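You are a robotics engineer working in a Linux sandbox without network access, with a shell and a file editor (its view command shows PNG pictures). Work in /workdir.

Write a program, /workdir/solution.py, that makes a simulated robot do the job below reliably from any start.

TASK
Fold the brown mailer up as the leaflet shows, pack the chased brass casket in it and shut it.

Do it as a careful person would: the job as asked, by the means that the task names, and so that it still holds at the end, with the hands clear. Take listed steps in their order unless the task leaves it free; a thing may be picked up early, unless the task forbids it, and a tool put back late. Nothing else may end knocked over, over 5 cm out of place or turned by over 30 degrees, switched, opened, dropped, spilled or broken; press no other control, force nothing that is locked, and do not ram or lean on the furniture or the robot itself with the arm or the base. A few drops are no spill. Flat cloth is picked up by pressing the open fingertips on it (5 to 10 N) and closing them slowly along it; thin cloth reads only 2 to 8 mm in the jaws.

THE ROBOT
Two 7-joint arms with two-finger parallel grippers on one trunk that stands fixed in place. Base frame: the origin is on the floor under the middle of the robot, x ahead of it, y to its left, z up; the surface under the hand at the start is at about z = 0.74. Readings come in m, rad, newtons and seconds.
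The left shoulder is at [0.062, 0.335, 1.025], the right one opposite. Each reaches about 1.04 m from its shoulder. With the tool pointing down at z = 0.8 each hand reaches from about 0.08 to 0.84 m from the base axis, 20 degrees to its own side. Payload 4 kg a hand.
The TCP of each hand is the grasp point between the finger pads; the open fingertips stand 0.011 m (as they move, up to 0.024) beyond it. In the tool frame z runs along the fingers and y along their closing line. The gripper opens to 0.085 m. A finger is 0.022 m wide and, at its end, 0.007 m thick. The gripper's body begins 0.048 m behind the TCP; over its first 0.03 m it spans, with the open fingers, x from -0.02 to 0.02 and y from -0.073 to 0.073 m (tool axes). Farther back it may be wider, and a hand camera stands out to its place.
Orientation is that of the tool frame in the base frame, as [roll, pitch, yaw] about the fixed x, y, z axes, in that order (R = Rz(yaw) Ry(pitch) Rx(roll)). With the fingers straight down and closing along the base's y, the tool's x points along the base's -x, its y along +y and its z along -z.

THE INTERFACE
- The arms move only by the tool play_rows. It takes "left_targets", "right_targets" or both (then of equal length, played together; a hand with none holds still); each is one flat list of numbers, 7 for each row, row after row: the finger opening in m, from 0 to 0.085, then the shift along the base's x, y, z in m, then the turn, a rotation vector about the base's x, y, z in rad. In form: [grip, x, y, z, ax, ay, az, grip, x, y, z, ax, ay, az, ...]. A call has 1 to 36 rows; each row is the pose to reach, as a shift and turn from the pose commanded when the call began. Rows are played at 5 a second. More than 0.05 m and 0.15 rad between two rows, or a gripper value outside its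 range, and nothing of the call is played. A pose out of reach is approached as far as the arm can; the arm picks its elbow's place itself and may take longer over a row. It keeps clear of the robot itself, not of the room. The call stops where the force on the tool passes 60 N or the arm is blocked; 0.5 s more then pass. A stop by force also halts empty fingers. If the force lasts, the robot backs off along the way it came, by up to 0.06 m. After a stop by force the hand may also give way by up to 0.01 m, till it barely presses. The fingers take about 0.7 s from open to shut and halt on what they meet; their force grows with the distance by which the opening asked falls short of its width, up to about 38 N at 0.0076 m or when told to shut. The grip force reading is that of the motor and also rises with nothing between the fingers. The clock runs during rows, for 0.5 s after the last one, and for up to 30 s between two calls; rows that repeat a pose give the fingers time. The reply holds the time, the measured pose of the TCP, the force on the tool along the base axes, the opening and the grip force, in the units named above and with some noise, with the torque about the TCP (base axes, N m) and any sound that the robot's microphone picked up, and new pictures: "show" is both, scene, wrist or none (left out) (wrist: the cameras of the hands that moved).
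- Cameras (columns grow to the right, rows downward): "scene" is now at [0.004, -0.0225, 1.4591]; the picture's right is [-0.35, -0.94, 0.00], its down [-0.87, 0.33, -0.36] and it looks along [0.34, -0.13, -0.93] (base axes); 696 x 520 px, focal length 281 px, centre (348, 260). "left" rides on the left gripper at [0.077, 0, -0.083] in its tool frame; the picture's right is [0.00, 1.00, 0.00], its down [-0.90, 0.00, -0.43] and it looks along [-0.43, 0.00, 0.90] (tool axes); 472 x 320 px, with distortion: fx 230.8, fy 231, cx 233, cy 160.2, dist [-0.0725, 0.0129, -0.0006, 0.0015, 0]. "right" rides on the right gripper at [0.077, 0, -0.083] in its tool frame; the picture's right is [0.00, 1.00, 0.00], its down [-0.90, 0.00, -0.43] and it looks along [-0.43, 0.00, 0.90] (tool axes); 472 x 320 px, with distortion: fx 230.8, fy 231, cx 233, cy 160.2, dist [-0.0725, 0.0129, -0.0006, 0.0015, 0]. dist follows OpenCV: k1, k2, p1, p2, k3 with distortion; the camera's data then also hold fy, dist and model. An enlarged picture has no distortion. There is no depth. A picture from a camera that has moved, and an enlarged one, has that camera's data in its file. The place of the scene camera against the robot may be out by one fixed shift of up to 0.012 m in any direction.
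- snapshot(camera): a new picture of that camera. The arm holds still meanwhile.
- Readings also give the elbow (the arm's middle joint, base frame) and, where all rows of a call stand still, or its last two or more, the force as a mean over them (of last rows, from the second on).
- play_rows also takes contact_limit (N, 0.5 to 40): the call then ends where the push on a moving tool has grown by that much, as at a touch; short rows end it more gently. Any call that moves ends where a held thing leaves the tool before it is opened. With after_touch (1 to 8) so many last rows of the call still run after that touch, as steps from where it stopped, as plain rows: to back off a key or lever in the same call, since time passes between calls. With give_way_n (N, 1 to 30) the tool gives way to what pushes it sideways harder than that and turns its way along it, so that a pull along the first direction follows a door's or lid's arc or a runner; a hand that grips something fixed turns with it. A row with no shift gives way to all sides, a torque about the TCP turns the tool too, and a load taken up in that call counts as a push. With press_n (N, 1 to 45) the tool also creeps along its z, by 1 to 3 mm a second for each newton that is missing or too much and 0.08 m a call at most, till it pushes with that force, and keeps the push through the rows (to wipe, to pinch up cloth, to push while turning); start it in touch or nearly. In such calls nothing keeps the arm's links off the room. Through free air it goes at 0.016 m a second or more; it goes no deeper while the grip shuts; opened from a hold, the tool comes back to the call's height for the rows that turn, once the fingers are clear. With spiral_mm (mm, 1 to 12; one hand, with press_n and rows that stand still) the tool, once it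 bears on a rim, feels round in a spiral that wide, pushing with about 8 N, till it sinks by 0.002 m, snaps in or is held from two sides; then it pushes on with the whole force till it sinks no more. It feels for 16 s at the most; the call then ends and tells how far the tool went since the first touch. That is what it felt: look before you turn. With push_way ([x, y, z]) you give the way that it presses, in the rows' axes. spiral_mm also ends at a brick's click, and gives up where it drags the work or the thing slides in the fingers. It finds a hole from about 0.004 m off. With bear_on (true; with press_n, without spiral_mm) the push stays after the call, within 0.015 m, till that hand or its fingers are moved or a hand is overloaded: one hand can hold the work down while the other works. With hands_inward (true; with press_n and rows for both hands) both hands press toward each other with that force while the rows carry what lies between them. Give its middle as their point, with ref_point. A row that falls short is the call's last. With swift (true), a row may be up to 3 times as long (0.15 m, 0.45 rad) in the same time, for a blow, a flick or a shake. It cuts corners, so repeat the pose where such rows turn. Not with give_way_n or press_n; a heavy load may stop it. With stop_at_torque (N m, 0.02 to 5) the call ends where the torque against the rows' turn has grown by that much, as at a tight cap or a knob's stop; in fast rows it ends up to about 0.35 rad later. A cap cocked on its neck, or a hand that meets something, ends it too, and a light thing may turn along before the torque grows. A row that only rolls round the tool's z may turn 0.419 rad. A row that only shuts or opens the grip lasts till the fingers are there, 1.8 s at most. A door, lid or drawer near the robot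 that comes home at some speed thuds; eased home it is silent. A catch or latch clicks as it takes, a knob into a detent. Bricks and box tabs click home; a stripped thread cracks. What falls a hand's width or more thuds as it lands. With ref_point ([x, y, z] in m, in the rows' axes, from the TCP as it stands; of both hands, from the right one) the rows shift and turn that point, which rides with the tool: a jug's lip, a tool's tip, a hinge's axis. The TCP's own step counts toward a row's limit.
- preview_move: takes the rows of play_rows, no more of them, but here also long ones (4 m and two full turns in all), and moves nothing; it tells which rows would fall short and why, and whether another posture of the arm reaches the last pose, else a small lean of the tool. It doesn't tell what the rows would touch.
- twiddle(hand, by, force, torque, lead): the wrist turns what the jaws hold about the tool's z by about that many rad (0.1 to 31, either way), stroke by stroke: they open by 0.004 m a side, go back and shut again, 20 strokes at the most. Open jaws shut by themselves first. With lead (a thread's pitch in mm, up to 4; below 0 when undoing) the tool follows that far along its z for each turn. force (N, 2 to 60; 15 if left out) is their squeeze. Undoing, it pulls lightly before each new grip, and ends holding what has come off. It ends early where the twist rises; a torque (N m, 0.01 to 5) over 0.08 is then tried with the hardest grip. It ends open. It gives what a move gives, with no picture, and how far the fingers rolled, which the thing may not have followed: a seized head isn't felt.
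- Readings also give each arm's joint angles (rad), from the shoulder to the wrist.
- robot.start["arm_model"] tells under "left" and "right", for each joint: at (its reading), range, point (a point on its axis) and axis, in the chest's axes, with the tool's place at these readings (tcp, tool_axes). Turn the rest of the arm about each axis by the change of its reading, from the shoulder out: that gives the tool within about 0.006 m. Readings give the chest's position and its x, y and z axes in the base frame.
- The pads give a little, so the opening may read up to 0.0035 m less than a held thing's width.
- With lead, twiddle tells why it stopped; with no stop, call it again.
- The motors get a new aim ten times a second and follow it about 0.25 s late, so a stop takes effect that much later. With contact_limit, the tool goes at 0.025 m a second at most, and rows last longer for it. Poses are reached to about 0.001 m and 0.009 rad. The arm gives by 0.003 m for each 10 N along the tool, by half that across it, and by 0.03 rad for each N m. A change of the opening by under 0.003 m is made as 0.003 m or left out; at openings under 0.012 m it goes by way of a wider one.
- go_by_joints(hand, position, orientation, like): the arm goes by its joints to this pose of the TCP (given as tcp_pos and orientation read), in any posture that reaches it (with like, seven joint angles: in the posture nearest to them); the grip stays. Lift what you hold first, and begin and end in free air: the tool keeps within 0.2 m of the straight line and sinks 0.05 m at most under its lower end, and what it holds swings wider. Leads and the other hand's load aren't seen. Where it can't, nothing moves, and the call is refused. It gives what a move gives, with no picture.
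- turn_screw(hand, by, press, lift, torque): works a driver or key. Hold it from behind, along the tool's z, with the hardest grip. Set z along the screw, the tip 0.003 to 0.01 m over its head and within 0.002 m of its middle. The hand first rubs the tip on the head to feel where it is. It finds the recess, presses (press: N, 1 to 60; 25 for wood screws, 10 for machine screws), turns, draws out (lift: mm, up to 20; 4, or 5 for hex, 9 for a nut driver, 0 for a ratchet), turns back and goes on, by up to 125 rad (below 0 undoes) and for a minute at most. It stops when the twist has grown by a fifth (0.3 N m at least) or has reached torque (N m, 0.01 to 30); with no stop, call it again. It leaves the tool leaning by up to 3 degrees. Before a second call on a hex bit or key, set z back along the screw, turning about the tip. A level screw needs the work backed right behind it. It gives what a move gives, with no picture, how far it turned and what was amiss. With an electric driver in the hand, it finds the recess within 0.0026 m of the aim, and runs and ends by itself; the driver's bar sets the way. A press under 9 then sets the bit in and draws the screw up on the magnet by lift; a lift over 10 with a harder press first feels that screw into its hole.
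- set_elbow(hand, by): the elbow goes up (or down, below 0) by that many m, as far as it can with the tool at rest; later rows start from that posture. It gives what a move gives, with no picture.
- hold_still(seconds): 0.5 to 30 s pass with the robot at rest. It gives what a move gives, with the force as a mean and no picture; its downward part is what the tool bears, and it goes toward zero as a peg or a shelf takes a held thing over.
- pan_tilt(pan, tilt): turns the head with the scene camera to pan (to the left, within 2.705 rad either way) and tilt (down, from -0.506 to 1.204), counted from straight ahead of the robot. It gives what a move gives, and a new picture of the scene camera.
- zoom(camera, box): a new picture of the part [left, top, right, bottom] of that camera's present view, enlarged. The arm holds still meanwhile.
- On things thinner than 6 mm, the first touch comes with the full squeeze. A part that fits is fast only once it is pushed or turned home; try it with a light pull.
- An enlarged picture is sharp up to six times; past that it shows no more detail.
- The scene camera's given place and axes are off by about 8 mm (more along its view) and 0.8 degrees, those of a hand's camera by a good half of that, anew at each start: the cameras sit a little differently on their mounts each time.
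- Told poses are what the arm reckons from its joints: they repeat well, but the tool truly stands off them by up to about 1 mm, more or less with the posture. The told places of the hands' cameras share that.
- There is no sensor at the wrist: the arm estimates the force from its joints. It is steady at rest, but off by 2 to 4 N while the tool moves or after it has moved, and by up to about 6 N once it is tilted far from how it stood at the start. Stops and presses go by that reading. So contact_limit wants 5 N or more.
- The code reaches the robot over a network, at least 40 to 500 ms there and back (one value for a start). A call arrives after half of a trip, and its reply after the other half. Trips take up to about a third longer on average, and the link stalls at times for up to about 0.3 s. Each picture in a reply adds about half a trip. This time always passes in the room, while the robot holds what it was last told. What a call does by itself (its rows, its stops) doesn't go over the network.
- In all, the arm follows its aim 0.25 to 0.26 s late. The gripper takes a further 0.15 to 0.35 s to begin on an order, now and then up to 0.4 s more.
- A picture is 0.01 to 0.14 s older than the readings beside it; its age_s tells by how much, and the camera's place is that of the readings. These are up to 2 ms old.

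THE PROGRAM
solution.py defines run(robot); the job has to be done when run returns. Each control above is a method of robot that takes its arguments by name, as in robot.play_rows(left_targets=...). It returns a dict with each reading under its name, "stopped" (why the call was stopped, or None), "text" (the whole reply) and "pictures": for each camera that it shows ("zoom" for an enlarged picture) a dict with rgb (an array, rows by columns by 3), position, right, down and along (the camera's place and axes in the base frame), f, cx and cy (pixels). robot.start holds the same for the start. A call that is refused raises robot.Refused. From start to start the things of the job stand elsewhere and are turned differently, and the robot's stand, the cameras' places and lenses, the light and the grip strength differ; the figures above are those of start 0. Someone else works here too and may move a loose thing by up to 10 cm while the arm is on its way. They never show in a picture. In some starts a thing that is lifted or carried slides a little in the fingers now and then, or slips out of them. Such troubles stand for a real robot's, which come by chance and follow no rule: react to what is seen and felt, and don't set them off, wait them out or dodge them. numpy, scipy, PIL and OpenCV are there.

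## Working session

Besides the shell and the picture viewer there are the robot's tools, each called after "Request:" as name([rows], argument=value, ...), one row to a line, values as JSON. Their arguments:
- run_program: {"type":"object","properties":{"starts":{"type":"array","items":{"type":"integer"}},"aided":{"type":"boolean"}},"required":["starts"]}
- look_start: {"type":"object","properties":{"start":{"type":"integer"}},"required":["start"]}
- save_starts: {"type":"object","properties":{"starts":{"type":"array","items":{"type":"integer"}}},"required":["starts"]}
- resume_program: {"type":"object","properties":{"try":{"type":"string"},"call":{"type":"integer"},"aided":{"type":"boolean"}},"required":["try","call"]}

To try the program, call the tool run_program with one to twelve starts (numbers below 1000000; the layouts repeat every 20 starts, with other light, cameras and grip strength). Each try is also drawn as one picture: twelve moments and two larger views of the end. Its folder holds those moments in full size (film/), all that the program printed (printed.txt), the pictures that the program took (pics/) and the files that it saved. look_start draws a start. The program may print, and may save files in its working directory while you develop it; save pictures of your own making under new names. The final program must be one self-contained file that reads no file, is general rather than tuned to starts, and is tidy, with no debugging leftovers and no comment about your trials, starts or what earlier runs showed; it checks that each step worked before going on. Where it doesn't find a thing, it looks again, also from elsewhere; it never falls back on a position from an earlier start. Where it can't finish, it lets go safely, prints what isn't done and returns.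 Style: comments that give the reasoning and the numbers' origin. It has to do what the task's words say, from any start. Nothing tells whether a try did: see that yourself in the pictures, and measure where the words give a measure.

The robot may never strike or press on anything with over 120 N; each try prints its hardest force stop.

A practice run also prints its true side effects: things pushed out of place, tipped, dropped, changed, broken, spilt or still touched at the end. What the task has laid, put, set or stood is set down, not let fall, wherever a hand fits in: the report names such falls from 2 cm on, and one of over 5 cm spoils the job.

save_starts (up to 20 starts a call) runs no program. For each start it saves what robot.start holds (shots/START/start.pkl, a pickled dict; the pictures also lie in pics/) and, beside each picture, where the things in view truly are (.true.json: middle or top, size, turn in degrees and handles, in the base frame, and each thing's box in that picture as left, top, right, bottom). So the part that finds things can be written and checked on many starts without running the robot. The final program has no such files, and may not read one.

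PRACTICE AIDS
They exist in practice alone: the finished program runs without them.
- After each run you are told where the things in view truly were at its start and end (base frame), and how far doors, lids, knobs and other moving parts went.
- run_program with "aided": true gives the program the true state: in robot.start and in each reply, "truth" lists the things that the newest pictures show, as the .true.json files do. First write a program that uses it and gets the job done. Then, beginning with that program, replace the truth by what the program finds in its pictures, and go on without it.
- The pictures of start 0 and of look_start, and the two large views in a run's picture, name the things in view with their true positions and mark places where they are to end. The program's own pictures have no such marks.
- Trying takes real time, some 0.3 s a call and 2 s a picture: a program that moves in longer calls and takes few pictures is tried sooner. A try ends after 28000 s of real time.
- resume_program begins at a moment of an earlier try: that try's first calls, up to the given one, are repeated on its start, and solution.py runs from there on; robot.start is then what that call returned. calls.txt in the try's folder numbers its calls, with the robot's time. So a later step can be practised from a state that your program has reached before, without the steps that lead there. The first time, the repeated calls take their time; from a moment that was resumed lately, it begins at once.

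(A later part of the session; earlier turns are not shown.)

View /workdir/pics/extra.png

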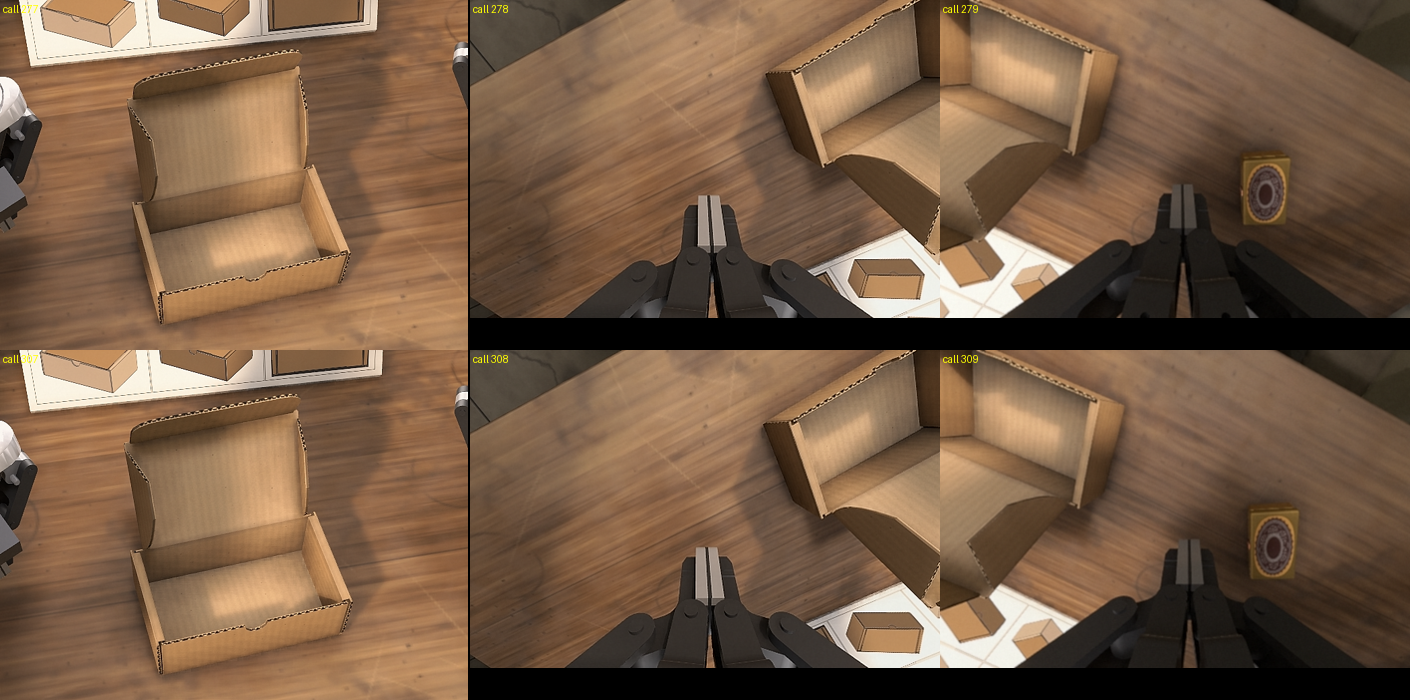

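```bash
cd /workdir; wc -l src/*.py solution.py; cmp solution.py dev/final_v1.py && echo same; ls runs/060_start118 | head; cat runs/060_start118/printed.txt | head -20; cat runs/060_start101/printed.txt | head; cat runs/060_start115/printed.txt | head
```

```text
   230 src/a_base.py
   422 src/b_vision.py
   841 src/c_job.py
    38 src/z_collect.py
    85 src/z_dev.py
     5 src/z_exp.py
     3 src/z_state.py
  1493 solution.py
  3117 total
same
calls.txt
film
film.png
pics
printed.txt
solution.py
Could not fold the tuck flap: it does not stay as it should.
Not done: fold the tuck flap; pack the casket; bring the lid down; shut the lid
The mailer is folded, packed and shut.
The mailer is folded, packed and shut.
```

```bash
cd /workdir; cat src/b_vision.py
```

```text
# ---------------------------------------------------------------- the mailer's shape

Panel = namedtuple("Panel", "parent hinge out outline")


def blank_panels():
    """The flat blank as measured in pictures: each panel's parent, a point of its crease, the way
    from that crease into it, and its outline."""
    def both(half):
        return half + [(-u, v) for u, v in half[::-1]]

    notch = [(10.5 * sin(a), -111 + 10.5 * cos(a)) for a in (0, 30, 60, 90)]
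    corner = [(56.5 + 22 * cos(a), 243.5 + 22 * sin(a)) for a in (0, 22, 45, 68, 90)]
    panels = {
        "base": Panel(None, (0, 0), (0, 1), both([(93, -54), (93, 54)])),
        "front wall": Panel("base", (0, -54), (0, -1), both(notch + [(90.5, -111), (90.5, -54)])),
        "back wall": Panel("base", (0, 54), (0, 1), both([(90.5, 54), (90.5, 111)])),
        "lid": Panel("back wall", (0, 111), (0, 1), both([(82, 111), (82, 215.5)])),
        "tuck": Panel("lid", (0, 215.5), (0, 1), both([(78.5, 215.5)] + corner)),
    }
    inner = [(157, 52.5), (213.4, 49), (213.4, 40), (216.5, 38), (216.5, 19), (213.4, 17)]
    wing = [(82, 113), (90, 114.5), (100, 119.5), (110, 130), (120, 142), (130, 158), (130, 193), (82, 209.5)]
    for s, side in HAND.items():
        def add(name, parent, u, outline):
            panels[f"{side} {name}"] = Panel(parent, (s * u, 0), (s, 0), [(s * a, b) for a, b in outline])

        for e, end in END.items():
            add(f"{end} ear", f"{end} wall", 90,
                [(u, e * v) for u, v in ((90, 57), (137, 57), (140.5, 61), (140.5, 93), (116, 107.5), (90, 108))])
        add("outer wall", "base", 93, [(93, 56), (150, 56), (150, -56), (93, -56)])
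        add("wall top", f"{side} outer wall", 150, [(150, 52.5), (157, 52.5), (157, -52.5), (150, -52.5)])
        add("inner wall", f"{side} wall top", 157, inner + [(u, -v) for u, v in inner[::-1]])
        add("wing", "lid", 82, wing)
    return panels


class Shape:
    """The jointed blank. Its state is x, y, yaw and then the fold of each panel against its parent."""

    def __init__(self):
        self.panels = blank_panels()
        self.names = list(self.panels)
        self.parent = [self.names.index(p.parent) if p.parent else -1 for p in self.panels.values()]
        self.hinge = np.array([(*p.hinge, CARD / 2) for p in self.panels.values()])
        self.axis = np.array([np.cross((*p.out, 0), EZ) for p in self.panels.values()])
        self.map = np.full((600, 600), 255, np.uint8)       # which panel lies where, 1 mm a cell
        for k, p in enumerate(self.panels.values()):
            cv2.fillPoly(self.map, [np.int32((np.array(p.outline) + 300) * 16)], k, shift=4)
        samples = []
        for k, p in enumerate(self.panels.values()):
            ring = np.array(p.outline, float)
            for a, b in zip(ring, np.roll(ring, -1, 0)):
                n = int(np.linalg.norm(b - a) / 5 + 0.3)
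                for t in (np.arange(n) + 0.5) / max(n, 1):
                    point, along = a + (b - a) * t, unit(b - a)
                    out = np.array([along[1], -along[0]])
                    out *= -1 if self.panel_at(point + 2.5 * out) == k else 1
                    beyond = self.panel_at(point + 2.5 * out)
                    if beyond == 255 or self.parent[beyond] != k:   # a crease counts with its child only
                        samples.append((k, beyond == self.parent[k], *point, CARD / 2, *along, 0, *out, 0))
        samples = np.array(samples)
        self.owner, self.crease = samples[:, 0].astype(int), samples[:, 1] > 0
        self.points, self.along, self.out = np.split(samples[:, 2:], 3, 1)

    def index(self, name):
        return 2 + self.names.index(name)

    def panel_at(self, points):
        cell = np.clip(np.rint(points[..., :2] + 300), 0, 599).astype(int)
        return self.map[cell[..., 1], cell[..., 0]]

    def placed(self, state):
        """Rotation and shift that take each panel from the flat blank to where it is."""
        folds = Rotation.from_rotvec(self.axis * np.radians(state[2:, None])).as_matrix()
        frame = Frame(*state[:3])
        R, t = [frame.R], [frame.origin]
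        for fold, parent, hinge in list(zip(folds, self.parent, self.hinge))[1:]:
            R.append(R[parent] @ fold)
            t.append(t[parent] + R[parent] @ (hinge - fold @ hinge))
        return np.array(R), np.array(t)

    def world(self, placed, owner, points):
        return np.einsum("nij,nj->ni", placed[0][owner], points) + placed[1][owner]

    def edges(self, state, view):
        """The edge samples that a view shows: their numbers, places on the flat blank, places in
        the room and directions."""
        R, t = placed = self.placed(state)
        eye = np.einsum("kji,kj->ki", R, view.eye - t)      # the camera as each panel sees it
        to_eye = eye[self.owner] - self.points
        # Where the cut face turns away, the edge seen is that of the nearer skin.
        skin = self.crease | (np.sum(to_eye * self.out, 1) < 0)
        flat = self.points + np.outer(skin * np.sign(to_eye[:, 2]) * CARD / 2, EZ)
        points = self.world(placed, self.owner, flat)
        shown = view.shows(points) & ~(self.crease & (abs(state[2 + self.owner]) < 30))
        for k in range(len(R)):
            local = (points - t[k]) @ R[k]
            ray = eye[k] - local
            part = (CARD / 2 - local[:, 2]) / np.where(abs(ray[:, 2]) > 1e-6, ray[:, 2], 1e-6)
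            between = (part * np.linalg.norm(ray, axis=1) > 4) & (part < 1) & (self.owner != k)
            shown &= ~(between & (self.panel_at(local + part[:, None] * ray) == k))
        chosen = np.flatnonzero(shown)
        along = np.einsum("nij,nj->ni", R[self.owner[chosen]], self.along[chosen])
        return chosen, flat[chosen], points[chosen], along


# ---------------------------------------------------------------- pictures

def sample(image, pixels):
    """An image's values at any array of pixel positions."""
    flat = np.float32(pixels).reshape(-1, 2)
    padded = np.resize(flat, (len(flat) // 4096 + 1, 4096, 2))
    values = cv2.remap(image, padded, None, cv2.INTER_LINEAR)
    return values.reshape(-1, *image.shape[2:])[:len(flat)].reshape(*pixels.shape[:-1], *image.shape[2:])


def camera_place(picture):
    return np.array(picture["position"]) * 1000, np.array([picture[k] for k in ("right", "down", "along")]).T


def arm_spheres(arms, camera):
    """Centres and radii of balls that cover what of the robot can stand in a camera's way."""
    balls = []
    for hand in HAND.values():
        tcp, R, opening = pose = arms.measured(hand)
        rods = [(pose.tip + R @ (0, s * (opening / 2 + 4), -8), tcp + R @ (0, s * 52, -55), 17) for s in HAND]
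        if hand != camera:
            wrist, elbow = tcp + R @ (0, 0, -315), np.array(arms.reply[hand + "_elbow"]) * 1000
            rods += [(tcp + R @ (0, -50, -70), tcp + R @ (0, 50, -70), 28), (tcp + R @ (0, 0, -95), wrist, 55),
                     (tcp + R @ (75, 0, -95), tcp + R @ (45, 0, -160), 42), (wrist, elbow, 60)]
        for a, b, r in rods:
            balls += [(*p, r) for p in np.linspace(a, b, int(np.linalg.norm(b - a) / r * 1.5) + 2)]
    return np.array(balls)


class View:
    """An enlarged (so undistorted) picture, with the correction of its camera's told place."""

    def __init__(self, camera, picture, balls):
        self.camera, self.balls = camera, balls
        self.log = np.log(np.float32(picture["rgb"]) + 8)   # contrast then does not depend on the light
        self.f, self.centre = picture["f"], np.array([picture["cx"], picture["cy"]]) - 0.5
        self.told = camera_place(picture)
        self.tensors = {}
        self.correct(np.zeros(6))

    def correct(self, error):
        eye, axes = self.told
        self.eye, self.axes = eye + axes @ error[:3], axes @ turn(error[3:])

    def project(self, points):
        d = (points - self.eye) @ self.axes
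        return self.centre + self.f * d[..., :2] / np.maximum(d[..., 2:], 1)

    def shows(self, points):
        pixels = self.project(points)
        shown = np.all((pixels > 4) & (pixels < np.array(self.log.shape[1::-1]) - 5), -1)
        ray = points - self.eye
        far = np.linalg.norm(ray, axis=-1)
        for ball in self.balls:
            centre = ball[:3] - self.eye
            depth = ray @ centre / far
            shown &= (centre @ centre - depth ** 2 > ball[3] ** 2) | (depth > far + ball[3]) | (depth < 0)
        return shown

    def across(self, points, along):
        """Pixels of edge samples, the unit normals of their edges, and pixels per mm there."""
        pixels = self.project(points)
        step = self.project(points + along) - pixels
        normals = step[..., ::-1] * (1, -1) / (np.linalg.norm(step, axis=-1, keepdims=True) + 1e-9)
        return pixels, normals, self.f / np.linalg.norm(points - self.eye, axis=-1)

    def contrast(self, pixels, normals, blur):
        """From 0 to 1, how plain an edge with these normals is, in the picture blurred by so many pixels."""
        blur = max(0.5, 2 ** (round(2 * np.log2(blur)) / 2))
        if blur not in self.tensors:
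            dy, dx = np.gradient(cv2.GaussianBlur(self.log, (0, 0), blur), axis=(0, 1))
            tensor = np.dstack([(dx * dx - dy * dy).mean(2), (2 * dx * dy).mean(2)]) * 2 * np.pi * (blur ** 2 + 1)
            self.tensors[blur] = cv2.GaussianBlur(np.float32(tensor), (0, 0), blur)
        tensor, (nx, ny) = sample(self.tensors[blur], pixels), np.moveaxis(normals, -1, 0)
        square = np.maximum(tensor[..., 0] * (nx * nx - ny * ny) + tensor[..., 1] * 2 * nx * ny, 0)
        return square / (square + 0.15 ** 2)                # wood grain stays under a step of 15 %

    def plan(self, xs, ys, height=0.0):
        """The level plane so high over the table as seen from above (rows x, columns y), and what of it shows."""
        grid = np.dstack([*np.meshgrid(xs, ys, indexing="ij"), np.full((len(xs), len(ys)), TABLE + height)])
        return sample(self.log, self.project(grid)), self.shows(grid)


class Eyes:
    """The three cameras, each with the correction of its told place."""

    def __init__(self, arms):
        self.arms = arms
        self.wide = dict(arms.robot.start["pictures"])
        self.errors = {camera: np.zeros(6) for camera in ("scene", *HAND.values())}

    def turn_head(self, pan, tilt):
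        self.wide["scene"] = self.arms.call("pan_tilt", pan=pan, tilt=tilt)["pictures"]["scene"]

    def view(self, camera, points):
        """An enlarged view of these points; None if they lie outside that camera's picture."""
        wide = self.wide[camera]
        eye, axes = camera_place(wide)
        if camera != "scene":
            tcp, R, _ = self.arms.measured(camera)          # the camera's mount, from the robot's data
            eye, axes = tcp + R @ (77, 0, -83), R @ turn(EY, -25.5) @ turn(EZ, 90)
        d = (points - eye) @ axes
        pixels = (wide["cx"], wide["cy"]) + wide["f"] * d[:, :2] / np.maximum(d[:, 2:], 1)
        box = np.clip([pixels.min(0), pixels.max(0)], 0, wide["rgb"].shape[1::-1])
        if min(box[1] - box[0]) < 30:
            return None
        picture = self.arms.call("zoom", camera=camera, box=[int(x) for x in box.flat])["pictures"]["zoom"]
        view = View(camera, picture, arm_spheres(self.arms, camera))
        view.correct(self.errors[camera])
        return view


# ---------------------------------------------------------------- the table and what else is on it

def find_casket(view, around, span, floor=0.0):
    """The casket's frame, u along its length, or None. Its lid is a brass rim round a purple oval."""
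    def best(x, y, span, cell, yaws):
        steps = np.arange(-span - 56, span + 57, cell)
        red, green, blue = np.moveaxis(view.plan(x + steps, y + steps, floor + CASKET[2])[0], 2, 0)
        yellow = np.clip(1.5 * green - blue - 0.5 * red, -0.3, 0.8)
        near = np.arange(-54, 54.1, cell)
        grid, found = np.dstack(np.meshgrid(near, near, indexing="ij")), []
        for yaw in yaws:
            u, v = abs(grid @ polar(yaw)), abs(grid @ polar(yaw + 90))
            oval = np.hypot(u / 39, v / 19.5) < 1
            rim = (u < CASKET[0] / 2) & (v < CASKET[1] / 2) & ~oval
            match = cv2.matchTemplate(np.float32(yellow), np.float32(rim / rim.sum() - oval / oval.sum()), cv2.TM_CCORR)
            _, score, _, (column, row) = cv2.minMaxLoc(match)
            found.append((score, x + steps[row] + 54, y + steps[column] + 54, yaw))
        return max(found)

    _, x, y, yaw = best(*around[:2], span, 3, range(0, 180, 10))
    score, *place = best(x, y, 6, 0.5, yaw + np.arange(-8, 8.1))
    return Frame(*place) if score > 0.33 else None          # the lid gives about 0.6, wood and card under 0.2


class Table:
    """The table's front edge and the room left by the leaflet, from a view of the whole top."""
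    XS, YS = np.arange(100.0, 900, 2), np.arange(-560.0, 400, 2)

    def __init__(self, view, blank, outline):
        log, shown = view.plan(self.XS, self.YS)
        card = sample(view.log, view.project(blank.world([(u, v, 0) for u in (-50, 0, 50) for v in range(0, 200, 10)])))
        red, _, blue = np.moveaxis(cv2.blur(log, (3, 3)) - np.median(card, 0), 2, 0)
        # The edge is the last long step in brightness about the blank's front, which may overhang it; a nearer
        # one is the foot of the top's front face. Columns in which the blank itself gives steps are left out.
        rise, front = np.roll(red, -2, 0) - np.roll(red, 2, 0), outline[:, 0].min()
        nose = outline[outline[:, 0] < front + 80, 1]
        columns = np.flatnonzero((abs(self.YS + 90) < 370) & ((self.YS < nose.min()) | (self.YS > nose.max())))
        rows = np.flatnonzero((abs(self.XS - front + 20) < 100) & (self.XS > 130))
        lines = [(abs(np.median(rise[row + np.rint(slope * self.YS[columns] / 2).astype(int), columns])), row, slope)
                 for row in rows for slope in np.arange(-0.04, 0.041, 0.01)]
        behind = max(row for step, row, _ in lines if step >= 0.6 * max(lines)[0])
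        _, row, self.slope = max(line for line in lines if line[1] > behind - 4)
        self.edge = self.XS[row]
        # Against the card, wood is about 0.1 warmer (log red over blue) and paper 0.3 colder.
        warm = red - blue
        paper = shown & (blue > -0.35) & (warm < -0.11) & (self.XS > self.edge + 250)[:, None]
        _, blobs, sizes, _ = cv2.connectedComponentsWithStats(np.uint8(paper))
        paper = np.uint8(paper & (sizes[blobs, cv2.CC_STAT_AREA] > 800))      # not the casket's inlay
        paper[-1] = 1
        # The leaflet leans back, so all that lies behind its foot is taken.
        self.room = 2 * cv2.distanceTransform(1 - np.maximum.accumulate(paper), cv2.DIST_L2, 5)

    def inside(self, points):
        """How far points lie behind the front edge."""
        return points[..., 0] - self.edge - self.slope * points[..., 1]

    def clearance(self, points):
        """The least distance of any of the points from the leaflet."""
        cells = np.clip((points[:, :2] - (self.XS[0], self.YS[0])) / 2, 0, np.array(self.room.shape) - 1)
        return self.room[tuple(cells.astype(int).T)].min()


# ---------------------------------------------------------------- fitting the shape to pictures

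def plainness(shape, state, views):
    """The contrast at every edge sample that the views should show. Its mean is over 0.8 for the flat
    blank and about 0.65 once card stands before card; misplaced, it is about 0.3."""
    values = [np.zeros(1)]
    for view in views:
        chosen, _, points, along = shape.edges(state, view)
        if len(chosen):
            pixels, normals, scale = view.across(points, along)
            values.append(view.contrast(pixels, normals, 1.2 * np.median(scale)))
    return np.concatenate(values)


def merit(shape, state, views):
    """Edges that are there count for a state, those that are missing against it."""
    return np.sum(plainness(shape, state, views) - 0.3)


def search_place(shape, state, view, span, swing, step=15):
    """Tries the shape, folded as it is, at places within span mm and swing degrees; the best fit."""
    _, _, points, along = shape.edges(state, view)
    if len(points) < 10:
        return state
    every = len(points) // 130 + 1
    frame = Frame(*state[:3])
    points, along = frame.local(points[::every]), along[::every] @ frame.R
    steps = np.arange(-span, span + 1, step)
    shifts = np.stack(np.meshgrid(steps, steps, [0]), -1).reshape(-1, 1, 3)
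    blur = 0.45 * step * view.f / np.linalg.norm(frame.origin - view.eye)
    found = []
    for yaw in state[2] + np.arange(-swing, swing + 0.1, step / 3):
        frame = Frame(*state[:2], yaw)
        pixels, normals, _ = view.across(frame.world(points) + shifts, along @ frame.R.T)
        score = view.contrast(pixels, normals, blur).sum(1)
        found += [(score[k], *(frame.place + shifts[k, 0])) for k in np.argsort(-score)[:6]]
    # On so coarse a grid the leaflet's ruling can score as well: refine several and then compare.
    places = []
    for _, *place in sorted(found, reverse=True):
        if len(places) < 6 and all(max(abs(np.subtract(place, p)) / (step, step, step / 3)) > 2.5 for p in places):
            places.append(place)
    slack = np.r_[20, 20, 5, np.zeros(len(state) - 3)]
    fits = [refine(shape, np.r_[place, state[3:]], [view], slack, reaches=(step, 8, 5, 3, 2)) for place in places]
    return max(fits, key=lambda state: merit(shape, state, [view]))


def nearest_edges(shape, state, view, reach):
    """Pairs the shape's edge samples with the plainest nearby edges across them."""
    chosen, flat, points, along = shape.edges(state, view)
    if len(chosen) < 10:
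        return None
    pixels, normals, scale = view.across(points, along)
    steps = np.linspace(-2, 2, 41)
    lines = pixels[:, None] + (reach * scale[:, None] * steps)[..., None] * normals[:, None]
    profile = view.contrast(lines, normals[:, None], max(0.6, reach / 5) * np.median(scale))
    peaks = (profile[:, 1:-1] > profile[:, :-2]) & (profile[:, 1:-1] >= profile[:, 2:])
    rank = peaks * profile[:, 1:-1] * np.exp(-steps[1:-1] ** 2 / 2)
    rows, best = np.arange(len(chosen)), rank.argmax(1) + 1
    weight = profile[rows, best] * (rank.max(1) > 0.05)
    return shape.owner[chosen], flat, lines[rows, best], normals / scale[:, None], weight


def refine(shape, state, views, slack, errors=None, reaches=(6, 4, 2.5, 1.5, 1.2), pairs=None):
    """Robust least squares of the state, which is trusted to within slack. With errors (for each
    camera a shift and a turn in its own axes) these are fitted too, and changed in place.
    Pairs, if given, are those of the first round."""
    cameras = list(errors or ())
    prior = np.r_[state, np.zeros(6 * len(cameras))]
    slack = np.r_[slack, np.tile([10, 10, 10, 1, 1, 1], len(cameras))]
    x, free = np.concatenate([state] + [errors[c] for c in cameras]), np.flatnonzero(slack)

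    def unpack(x):
        for camera, error in zip(cameras, x[len(state):].reshape(-1, 6)):
            errors[camera] = error
            for view in views:
                if view.camera == camera:
                    view.correct(error)
        return x[:len(state)]

    def gaps(x, pairs):
        placed = shape.placed(unpack(x))
        return np.concatenate([np.sum((view.project(shape.world(placed, owner, flat)) - found) * normals, 1)
                               for view, (owner, flat, found, normals, _) in pairs])

    for reach in reaches:
        pairs = pairs or [(view, nearest_edges(shape, unpack(x), view, reach)) for view in views]
        pairs = [pair for pair in pairs if pair[1]]
        if not pairs:
            break
        gap, weight = gaps(x, pairs), np.concatenate([pair[1][4] for pair in pairs])
        J = np.column_stack([(gaps(x + 0.05 * e, pairs) - gap) / 0.05 for e in np.eye(len(x))[free]])
        change, hold = np.zeros(len(free)), 4 / slack[free] ** 2    # one sample is good to about 2 mm
        for _ in range(6):
            Jw = J.T * weight / (1 + ((gap + J @ change) / (0.5 * reach)) ** 2)
            change = np.linalg.solve(Jw @ J + np.diag(hold), hold * (prior - x)[free] - Jw @ gap)
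        x[free] += change
        pairs = None
    return unpack(x)


def find_blank(shape, state, view, *search):
    """A search with a camera not yet set right, which can make the blank look some per cent too large or
    small. So the camera is also tried 30 mm nearer and farther, and is then fitted along with the blank."""
    slack, found = np.r_[30, 30, 5, np.zeros(len(state) - 3)], []
    for depth in (0, -30, 30):
        errors = {view.camera: np.r_[depth * EZ, np.zeros(3)]}
        view.correct(errors[view.camera])
        fitted = refine(shape, search_place(shape, state, view, *search), [view], slack, errors, (14, 10, 7, 5, 3, 2))
        found.append((merit(shape, fitted, [view]), fitted, errors[view.camera]))
    _, state, error = max(found, key=lambda item: item[0])
    view.correct(error)
    return state


def calibrate(shape, state, views, errors):
    """The blank's place and the cameras' errors. Before that the views may disagree by 40 mm, too much
    to tell which edge is which, so each finds the blank by itself first."""
    pairs = [(view, nearest_edges(shape, find_blank(shape, state, view, 60, 7, 10), view, 3)) for view in views]
    slack = np.r_[30, 30, 5, np.zeros(len(state) - 3)]
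    return refine(shape, state, views, slack, errors, (30, 8, 6, 4, 2.5, 1.5, 1.2, 1.2), pairs)


def fit(shape, guesses, views, creases):
    """The state that best explains the views. A fit only finds edges near its guess, so each crease that
    was worked on is also tried at all other angles: that tells a fold that failed from one that took."""
    def refined(state):
        slack = np.r_[5, 5, 3, np.where(abs(state[3:]) > 3, 5, 0.5)]
        slack[creases] = 10
        return refine(shape, state, views, slack)

    def best(states):
        return max(states, key=lambda state: merit(shape, state, views))

    state = best(refined(guess) for guess in guesses)
    for crease in creases * 2:
        other = best(np.r_[state[:crease], a, state[crease + 1:]] for a in range(-45, 135, 5))
        if abs(other[crease] - state[crease]) > 7:
            other = refined(other)
            if merit(shape, other, views) > merit(shape, state, views) + 6:     # more than clutter gives
                state = other
    return state
```

```bash
cd /workdir; sed -n 1,430p src/c_job.py
```

```text
# ---------------------------------------------------------------- how fingers meet card

SIDE = ("outer wall", "wall top", "inner wall")
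LID_ROW = (57, 104.5, 50)        # back wall, lid and tuck flap, from crease to crease
SIDE_ROW = (57, 7, 56.4)         # likewise the three panels of a side
LID_HINGE = np.array([0, 54.7, 58.4])    # once the walls stand


def chain(lengths, folds, short=0.0):
    """Where a row of hinged panels ends (r, w), less short mm, and the slope of its last panel."""
    slopes = np.cumsum(folds)
    return (0, CARD / 2) + polar(slopes) @ lengths - short * polar(slopes[-1]), slopes[-1]


def side_outcomes(s, *folds):
    """The folds given, and those in which a side is left when its roll springs open."""
    sprung = (51, 46, 58), (51, 56, 25), (15, 80, 20)
    return [{f"{HAND[s]} {name}": a for name, a in zip(SIDE, angles)} for angles in (*folds, *sprung)]


def touching(point, normal, R, depth=18):
    """Where the shut fingertips are when their last depth mm lie on a panel through this point.
    Together they end in 22 by 14 mm, and thicken toward the knuckles."""
    corners = np.array([(x, y * (7 + z / 5), -z) for x in (-11, 11) for y in (-1, 1) for z in (0, depth)])
    return point + normal * (CARD / 2 - min(corners @ R.T @ normal))


def lid_axes(rise):
    """The way along a lid that has risen so far from shut, and the normal of its inner face."""
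    return np.array([0, -cos(rise), sin(rise)]), np.array([0, -sin(rise), -cos(rise)])


class Section:
    """The upright plane across a crease of the base: r runs outward from it and w up.
    The fingers close along r, and a positive lean takes the wrist outward."""

    def __init__(self, box, crease, out, roll):
        self.box, self.crease, self.out, self.roll = box, np.r_[crease, 0], np.r_[out, 0], roll

    def tips(self, q, lean, opening=0.0):
        R = turn(np.cross(EZ, self.out), lean) @ down(self.roll)
        return self.box.tip(self.crease + q[0] * self.out + q[1] * EZ, R, opening)

    def pad(self, q, lean):
        """The outer finger of the half open hand, with the end of its pad at q."""
        return self.tips(q - 25 * polar(-lean), lean, 50)

    def under(self, edge, slope, lean, depth):
        """That pad bears the edge of a panel with this slope, depth mm up from the fingertip."""
        return self.pad(edge - depth * polar(max(slope, 90 - lean)) + CARD / 2 * polar(slope - 90), lean)


# ---------------------------------------------------------------- the job

SECOND_X = 458                   # how far ahead of the robot both arms reach all round the standing walls
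FRONT = Frame(430, -110, -90)    # the middle of where the two arms work
ASIDE = {s: FRONT.tip((s * 300, 0, 235), down(-s * 30), 85) for s in HAND}
# Joint angles there with the elbow up and the last joint free to turn as far as the work needs.
POSTURE = {1: [-1.09, 0.57, -1.34, 1.77, 0.58, 1.28, 2.22], -1: [0.22, 0.28, -0.17, 1.74, 0.05, 1.13, 2.21]}

# What a step is called, its moves, the test that it worked, the folds that it may leave (the likeliest
# first), and another step whose result it needs at each try.
Step = namedtuple("Step", "what act done outcomes needs tries", defaults=((), None, 3))


class Job:
    """Creased card keeps about 0.62 of the angle at which it is held for some seconds, less 4 degrees.
    So each flap is folded well past where it has to stay, while the other hand pins the card."""

    def __init__(self, robot):
        self.arms = Arms(robot)
        self.eyes = Eyes(self.arms)
        self.shape = Shape()
        self.state = np.zeros(len(self.shape.names) + 2)
        self.table = self.casket = None
        self.pins = {}

    @property
    def box(self):
        return Frame(*self.state[:3])

    def fold(self, name):
        return self.state[self.shape.index(name)]

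    def side_folds(self, s):
        return [self.fold(f"{HAND[s]} {name}") for name in SIDE]

    def rise(self):
        return 180 - self.fold("back wall") - self.fold("lid")

    # ------------------------------------------------------------ looking

    def corners(self, state, margin):
        """Points round the mailer that a picture of it should cover."""
        points = self.shape.world(self.shape.placed(state), self.shape.owner, self.shape.points)
        return (points[::4, None] + margin * np.array([EX, -EX, EY, -EY])).reshape(-1, 3)

    def overview(self):
        return self.eyes.view("scene", np.array([(x, y, TABLE) for x in (130, 870) for y in (-520, 420)]))

    def survey(self):
        """Finds the blank, sets the cameras right on it, and notes what lies round it."""
        arms, eyes, shape = self.arms, self.eyes, self.shape
        self.stand_aside()
        for pan in (-0.2, -0.5, 0.1) * 2:
            eyes.turn_head(pan, 1.1)
            view = self.overview()
            state = find_blank(shape, np.r_[FRONT.place, self.state[3:]], view, 260, 180)
            if plainness(shape, state, [view]).mean() < 0.5:
                continue
            # Seen from two rolls of a wrist the blank must lie in one place; that fixes both it and the cameras.
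            around = self.corners(state, 70)
            views = [eyes.view("scene", around)]
            for s, hand in HAND.items():
                for roll, place in ((0, (0, -30, 230)), (90, (s * 50, 20, 230))):
                    arms.move(hand, [FRONT.tip(place, down(-s * roll), 85)])
                    views.append(eyes.view(hand, around))
                arms.move(hand, [ASIDE[s]])
            views, errors = [view for view in views if view], {camera: np.zeros(6) for camera in eyes.errors}
            state = calibrate(shape, state, views, errors)
            if len(views) == 5 and min(plainness(shape, state, [view]).mean() for view in views) > 0.68:
                self.state, eyes.errors = state, errors
                self.table = Table(self.overview(), self.box, self.box.world(shape.points))
                self.spot_casket()
                return
        raise Setback("the cameras do not agree on where the blank lies")

    def look(self, *outcomes):
        """Fits the mailer to what the three cameras show: folded as in one of the outcomes, or as before."""
        shape, guesses = self.shape, []
        for folds in (*outcomes, {}):
            guesses.append(self.state.copy())
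            guesses[-1][[shape.index(name) for name in folds]] = list(folds.values())
        creases = [shape.index(name) for name in outcomes[0]] if outcomes else []
        for lost in range(3):
            if lost:        # it may have been moved: search the table, then again with the arms out of the way
                self.park(1, -1)
                if lost > 1:
                    self.stand_aside()
                view = self.overview()
                found = [search_place(shape, guess, view, 150, 45 * lost ** 2) for guess in (guesses[0], guesses[-1])]
                self.state = max(found, key=lambda state: merit(shape, state, [view]))
                guesses = [np.r_[self.state[:3], guess[3:]] for guess in guesses]
            self.park(*(s for s in HAND if s not in self.pins))
            views = [self.eyes.view(camera, self.corners(guesses[0], 40)) for camera in self.eyes.errors]
            views = [view for view in views if view]
            place = search_place(shape, guesses[0], views[0], 32, 8, 8)[:3]
            state = fit(shape, guesses + [np.r_[place, guess[3:]] for guess in guesses], views, creases)
            if plainness(shape, state, views).mean() > 0.48:
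                self.state = state
                return
        raise Setback("the mailer is not to be made out")

    def spot_casket(self):
        """Whether the head sees the casket now; while an arm hides it, its last place stays noted."""
        seen = find_casket(self.overview(), (450, 50), 380)
        self.casket = seen or self.casket
        return seen is not None

    def seek_casket(self):
        """The left arm or the mailer may hide it from the head, so the hands' cameras search too."""
        self.park(1, -1)
        if self.spot_casket():
            return self.casket
        self.casket = None
        self.stand_aside()
        for s, hand in reversed(HAND.items()):
            for u in (300, 100):
                self.arms.move(hand, [FRONT.tip((s * u, 0, 250), down(), 85)])
                view = self.eyes.view(hand, FRONT.world([(s * u + a, v, 0) for a in (-400, 400) for v in (-150, 400)]))
                self.casket = find_casket(view, FRONT.world((s * u, 50, 0)), 250)
                self.arms.move(hand, [ASIDE[s]])
                if self.casket or self.spot_casket():
                    return self.casket
        raise Setback("the casket is not to be seen")

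    # ------------------------------------------------------------ hands that wait or hold

    def park(self, *sides):
        """Straight up and out to the side, where the hand's camera has the mailer before it."""
        paths = {}
        for s in sides:
            hand, level = HAND[s], Frame(*np.clip(self.state[:2], (315, -220), (500, -60)), -90)
            if self.pins.pop(s, None):
                self.arms.lift(hand)
            here, rest = self.arms.sent[hand], level.tip((s * 210, -20, 150), down(-s * 25, right=s * 8))
            if np.linalg.norm(rest.tip - here.tip) > 15:
                paths[hand] = [here.moved(EZ * max(0, TABLE + 110 - here.tip[2])), rest]
        if paths:
            self.arms.go(paths)

    def stand_aside(self):
        """By the joints, which also unwinds a wrist."""
        for s, hand in HAND.items():
            self.arms.repose(hand, ASIDE[s], POSTURE[s])

    def back_off(self):
        """After a setback: lets go of what is held, and takes both hands up over the lid and away.
        A hand that pins the card leaves last."""
        arms = self.arms
        if self.holds_casket():
            with suppress(Setback):
                self.set_down()
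        for hand in (HAND[s] for s in sorted(HAND, key=lambda s: s in self.pins)):
            arms.resync(hand)
            if arms.opening(hand) > arms.sent[hand].opening + 1.5:
                arms.grip(hand, arms.opening(hand) + 14, 3)
            for shift in (-35 * arms.sent[hand].R[:, 2], EZ * max(0, TABLE + 185 - arms.sent[hand].tip[2])):
                with suppress(Setback):     # as far as the arm can
                    arms.move(hand, [arms.sent[hand].moved(shift)], 15)
            arms.resync(hand)
        self.pins.clear()
        self.stand_aside()

    def pin(self, s, u, v, R):
        """Shut fingers bear on the card and stay; it slides under about 0.45 of their force."""
        if -s in self.pins:
            self.park(-s)
        if self.pins.get(s) == (u, v):
            return
        if s in self.pins:
            self.park(s)
        hand, box = HAND[s], self.box
        self.arms.move(hand, [box.tip((u, v, w), R) for w in (110, 12)])
        self.pins[s] = (u, v)
        self.arms.move(hand, [box.tip((u, v, -3), R)], 3, contact_limit=6)
        self.arms.press(hand, 37, bear_on=True)

    def pin_base(self, s):
        self.pin(s, s * 25, -5, down(front=6, right=s * 13))

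    # ------------------------------------------------------------ making room

    def casket_gap(self, points):
        if self.casket is None:
            return np.inf
        outside = np.maximum(abs(self.casket.local(points)[:, :2]) - CASKET[:2] / 2, 0)
        return np.linalg.norm(outside, axis=1).min()

    def first_place(self):
        """Square to the robot: 40 mm of the front wall on the table, room for a hand behind the tuck flap and,
        also once it is pushed back, beside the left wall. From x = 400 on the tuck flap is out of reach."""
        def cost(place):
            box = Frame(*place)
            behind = self.table.clearance(box.world([(u, 266, 0) for u in range(-70, 51, 10)]))
            beside = self.casket_gap(box.world([(-217, v, 0) for v in range(-60, 180, 10)]))
            lacks = 95 - self.table.inside(box.origin), 58 - behind, 50 - beside
            return 10 * np.maximum(lacks, 0).sum() + abs(place[0] - 360) + abs(place[1] + 130)

        return np.array(min(((x, y, -90.0) for x in range(315, 405, 5) for y in range(-220, -70, 5)), key=cost))

    def next_place(self, goal):
        """One stroke toward the goal that takes the blank no nearer to the leaflet or the casket."""
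        here = self.state[:3]

        def gap(place):
            outline = Frame(*place).world(self.shape.points)
            return min(self.table.clearance(outline), self.casket_gap(outline), 20)

        def cost(stroke):
            lost = gap(here) - min(gap(here + t * stroke) for t in (0.25, 0.5, 0.75, 1))
            return np.linalg.norm((goal - here - stroke) * (1, 1, 2)) + 20 * max(lost - 1, 0)

        whole = np.clip(goal - here, (-60, -60, -22), (60, 60, 22))
        parts = np.stack(np.meshgrid(*[(1, 0.5, 0)] * 3), -1).reshape(-1, 3)[:-1]
        return here + min(whole * parts, key=cost)

    def has_room(self):
        self.spot_casket()
        return max(abs(self.first_place() - self.state[:3]) / (7, 12, 2.5)) < 1

    def slide(self):
        """Two fingertips on the outer walls draw the flat blank a stroke toward its first place."""
        arms, here, gain = self.arms, self.state[:3].copy(), 1.3    # they slip, so they go further than it has to
        stroke = gain * (self.next_place(self.first_place()) - here)

        def fingers(part, w):
            box = Frame(*(here + part * stroke))
            return {s: Frame(*box.world((s * 122, 0, 0))[:2], -90).tip((0, 0, w), down()) for s in HAND}

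        n = int(max(np.linalg.norm(stroke[:2]) / 8, abs(stroke[2]) / 3)) + 1
        arms.go({HAND[s]: [fingers(0, w)[s] for w in (80, 10)] for s in HAND})
        arms.go({HAND[s]: [fingers(0, 2.5)[s]] for s in HAND}, 4)
        parts = np.r_[0, 0, 0, np.linspace(0, 1, n + 1), 1]
        arms.go({HAND[s]: [fingers(t, 2.5)[s] for t in parts] for s in HAND}, press_n=7, push_way=[0, 0, -1])
        arms.lift(*HAND.values())
        self.state[:3] = here + stroke / gain

    # ------------------------------------------------------------ front and back wall

    def raise_edge(self, hand, cut, lengths, folds):
        """No finger gets under flat card, but a pad pressed against its edge takes it up by friction,
        and it then stays a little raised. Ends on the table outside it; gives the table's height."""
        arms, edge = self.arms, sum(lengths)
        arms.move(hand, [cut.pad((edge + 7, w), 7) for w in (100, 6)])
        arms.move(hand, [cut.pad((edge + 7, -4), 7)], 2, contact_limit=5)
        floor = arms.sent[hand].tip[2] - cut.pad((0, 0), 7).tip[2]
        arms.move(hand, [cut.pad((edge - 5.5, floor), 7)], 2, press_n=4, push_way=[0, 0, -1])
        parts = np.linspace(0, 1, 19)[1:] ** 1.3        # aimed 6 mm into the card, the arm's give keeps the pad pressed
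        arc = [chain(lengths, t * np.array(folds))[0] + (-6, floor - CARD / 2) for t in parts]
        arms.move(hand, [cut.pad(q, 7) for q in arc + arc[-1:] * 5])
        arms.move(hand, [cut.pad((edge + 7, w), 12) for w in (arc[-1][1] - 5, 10, floor + 1.7)], 12)
        return floor

    def break_front(self):
        """The front wall is too short to be raised by friction. So it is held flat and the rest of the
        blank is tipped up by the lid's long lever, which leaves that wall standing 16 degrees off the table."""
        arms, cut = self.arms, Section(self.box, (0, 54), (0, 1), -90)

        def bearing(base, wall, lid, tuck, lean, depth, inward):
            """The pad under the tuck flap's edge; the base is 108 mm deep."""
            edge, slope = chain((108, *LID_ROW), (base, wall, lid, tuck))
            return cut.under(edge - (108 + inward, 0), slope, lean, depth)

        self.pin(-1, 0, -62, down(front=25))
        floor = self.raise_edge("right", cut, LID_ROW, (11, 20, 8))
        arms.move("right", [cut.pad((sum(LID_ROW) - 7, floor + 1.5), 12)], 3)
        keys = [(0, 0, 5, 0, 12, 14, 4), (0, 12, 20, 9, 25, 14, 3), (10, 12, 20, 5, 25, 22, 0),
                (25, 12, 20, 3, 22, 27, 0), (44, 12, 20, 3, 15, 27, 0)]
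        arms.move("right", [bearing(*k) for k in blend(keys, 8)[1:]], 15)
        arms.wait(3)
        keys = [(30, 8, 15, 3, 15, 25, 0), (18, 4, 10, 0, 10, 15, 0), (15, 3, 10, 0, 5, 0, -20)]
        arms.move("right", [bearing(*k) for k in keys], 20)
        arms.move("left", [self.box.tip((0, -62, 25), down(front=25))], 3)
        arms.resync("left")
        del self.pins[-1]

    def overfold(self, hand, cut, start, end):
        """Shut fingers push a wall over. Past 150 degrees its ears would meet the side panels and bend back."""
        def behind(a):
            return cut.tips((0, CARD / 2) + 48 * polar(a) + (CARD / 2 + 7 * abs(sin(a + 25))) * polar(a - 90), 25)

        self.arms.move(hand, [behind(a) for a in np.linspace(start, end, 16)], 8)
        self.arms.insist(hand, behind(end))
        self.arms.wait(8)
        self.arms.move(hand, [behind(a) for a in np.linspace(end, 65, 8)[1:]], 12)

    def back_wall(self):
        """A finger goes under the raised tuck flap and brings up the row of panels, then pushes the wall itself.
        The lid meets the pinning hand and so comes to lean back, out of the way."""
        arms, cut = self.arms, Section(self.box, (0, 54), (0, 1), -90)

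        def bearing(lid):
            folds = np.interp(lid, (13, 20, 35, 55), (0, 12, 30, 62)), lid, np.interp(lid, (13, 20, 55), (0, 9, 10))
            edge, slope = chain(LID_ROW, folds)
            inward, depth = np.interp(lid, (15, 35), (4, 0)), np.interp(lid, (15, 35), (25, 27))
            return cut.under(edge - (inward, 0), slope, 25, depth)

        self.pin(-1, 0, -20, down(front=25))
        if self.fold("back wall") < 45:
            if chain(LID_ROW, [self.fold(name) for name in ("back wall", "lid", "tuck")])[0][1] < 12:
                self.raise_edge("right", cut, LID_ROW, (11, 20, 8))
            else:
                arms.move("right", [cut.pad((220, 110), 7)])
            arms.move("right", [cut.pad((220, 8), 15), cut.pad((216, 3), 20)], 25)
            arms.move("right", [cut.pad((195, 3), 25)], 4, contact_limit=5)
            arms.move("right", [bearing(lid) for lid in [*np.linspace(13, 55, 28)] + [55] * 5], 15)
            arms.move("right", [cut.pad(190 * polar(80), 20), cut.pad(232 * polar(68), 10)], 25)
        else:
            arms.move("right", [self.box.tip((200, 200, 200), down(-90))])
        arms.move("right", [cut.tips((191, 190), 5), cut.tips((196, 45), 15)], 25)
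        arms.move("right", [cut.tips((126, 35), 25), cut.tips((76, 35), 25)], 15)
        self.overfold("right", cut, 55, 143)
        clear = self.box.tip((230, 150, 200), down(-90))
        arms.move("right", [cut.tips((116, 45), 25), cut.tips((146, 150), 10), clear])
        self.park(1)
        self.park(-1)

    def push_back(self):
        """With the lid up there is room behind: two fingers push the back wall on to where the arms reach well."""
        arms, box, R, far = self.arms, self.box, down(front=15), SECOND_X - self.state[0]
        arms.move("left", [box.tip((0, 0, 110), R, 80)] * 5 + [box.tip(p, R, 80) for p in ((0, 0, 40), (0, 30, 9))])
        arms.move("left", [box.tip((0, 42 + far, 9), R, 80)], 8)
        arms.move("left", [box.tip((0, 10 + far, 20), R, 80), box.tip((0, far - 10, 100), down(), 50)])
        self.state[:2] = box.world((0, far, 0))[:2]

    def front_wall(self):
        """Shut fingers go under the wall's raised edge and push it over, beside its notch."""
        arms, box = self.arms, self.box
        cut = Section(box, (-45, -54), (0, -1), 90)
        arms.move("left", [box.tip((-100, -110, 120), down()), cut.tips((75, 100), 10)])
        self.pin(1, -10, 18, down(right=30))
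        arms.move("left", [cut.tips((72, 9), 20)], 20)
        self.overfold("left", cut, 20, 148)
        arms.move("left", [cut.tips((50, 60), 15), cut.tips((50, 120), 10), box.tip((-160, -100, 150), down())])
        self.park(-1, 1)

    # ------------------------------------------------------------ ears

    def ear(self, s, e):
        """Shut fingers swing an ear in to 144 degrees; its wall gives a little on the way."""
        arms, hand, box, name = self.arms, HAND[s], self.box, f"{HAND[s]} {END[e]} ear"
        R, first, wall = down(front=8, right=s * 16), min(self.fold(name), 30), self.fold(f"{END[e]} wall")

        def behind(a, gap=0):
            slope = np.interp(a, (first, 60, 110, 150), (wall, 0.3 * wall + 57, 76, 70))
            up, inward = np.array([0, e * cos(slope), sin(slope)]), np.array([0, -e * sin(slope), cos(slope)])
            along, normal = s * cos(a) * EX + sin(a) * inward, s * sin(a) * EX - cos(a) * inward
            point = (s * 90, e * 54, CARD / 2) + 28 * up + np.interp(a, (0, 95, 145), (44, 27, 36)) * along
            return touching(point, normal, R) + gap * normal

        self.pin_base(-s)
        way = [(s * 172, e * 40, 80), (s * 165, *behind(first, 6)[1:]), behind(first, 5)]
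        arms.move(hand, [box.tip(p, R) for p in way])
        arms.move(hand, [box.tip(behind(a), R) for a in (*np.linspace(first, 90, 14), *np.linspace(90, 144, 8))], 12)
        arms.wait(3.5)
        way = [behind(a) for a in np.linspace(144, 65, 7)[1:]] + [(s * 170, e * 20, 70)]
        arms.move(hand, [box.tip(p, R) for p in way], 15)

    def hold_wall(self, s, e, upright):
        """Pinches an ear and by it draws its wall upright; the wall's crease has a band of friction and stays."""
        hand, box = HAND[s], self.box
        wall, ear = self.fold(f"{END[e]} wall"), self.fold(f"{HAND[s]} {END[e]} ear")

        def grip(slope, a, opening, height=36):
            """On the ear, 30 mm from its crease, for this slope of the wall and this fold of the ear."""
            up, inward = np.array([0, e * cos(slope), sin(slope)]), np.array([0, -e * sin(slope), cos(slope)])
            point = (s * (90 + 30 * cos(a)), e * 54, CARD / 2) + height * up + 30 * inward
            return box.tip(point, down(front=e * (slope - 80)), opening)

        self.arms.move(hand, [grip(wall, ear, 25, 100)])
        self.arms.move(hand, [grip(wall, ear, 25)], 20)
        self.pinch(hand)
        self.arms.move(hand, [grip(*k, 0) for k in blend([(wall, ear), (upright, 88)], 7)] + [grip(upright, 88, 0)] * 5)
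        self.pins[s] = "ear"

    def pinch(self, hand):
        """One layer reads about 3 mm between the pads."""
```

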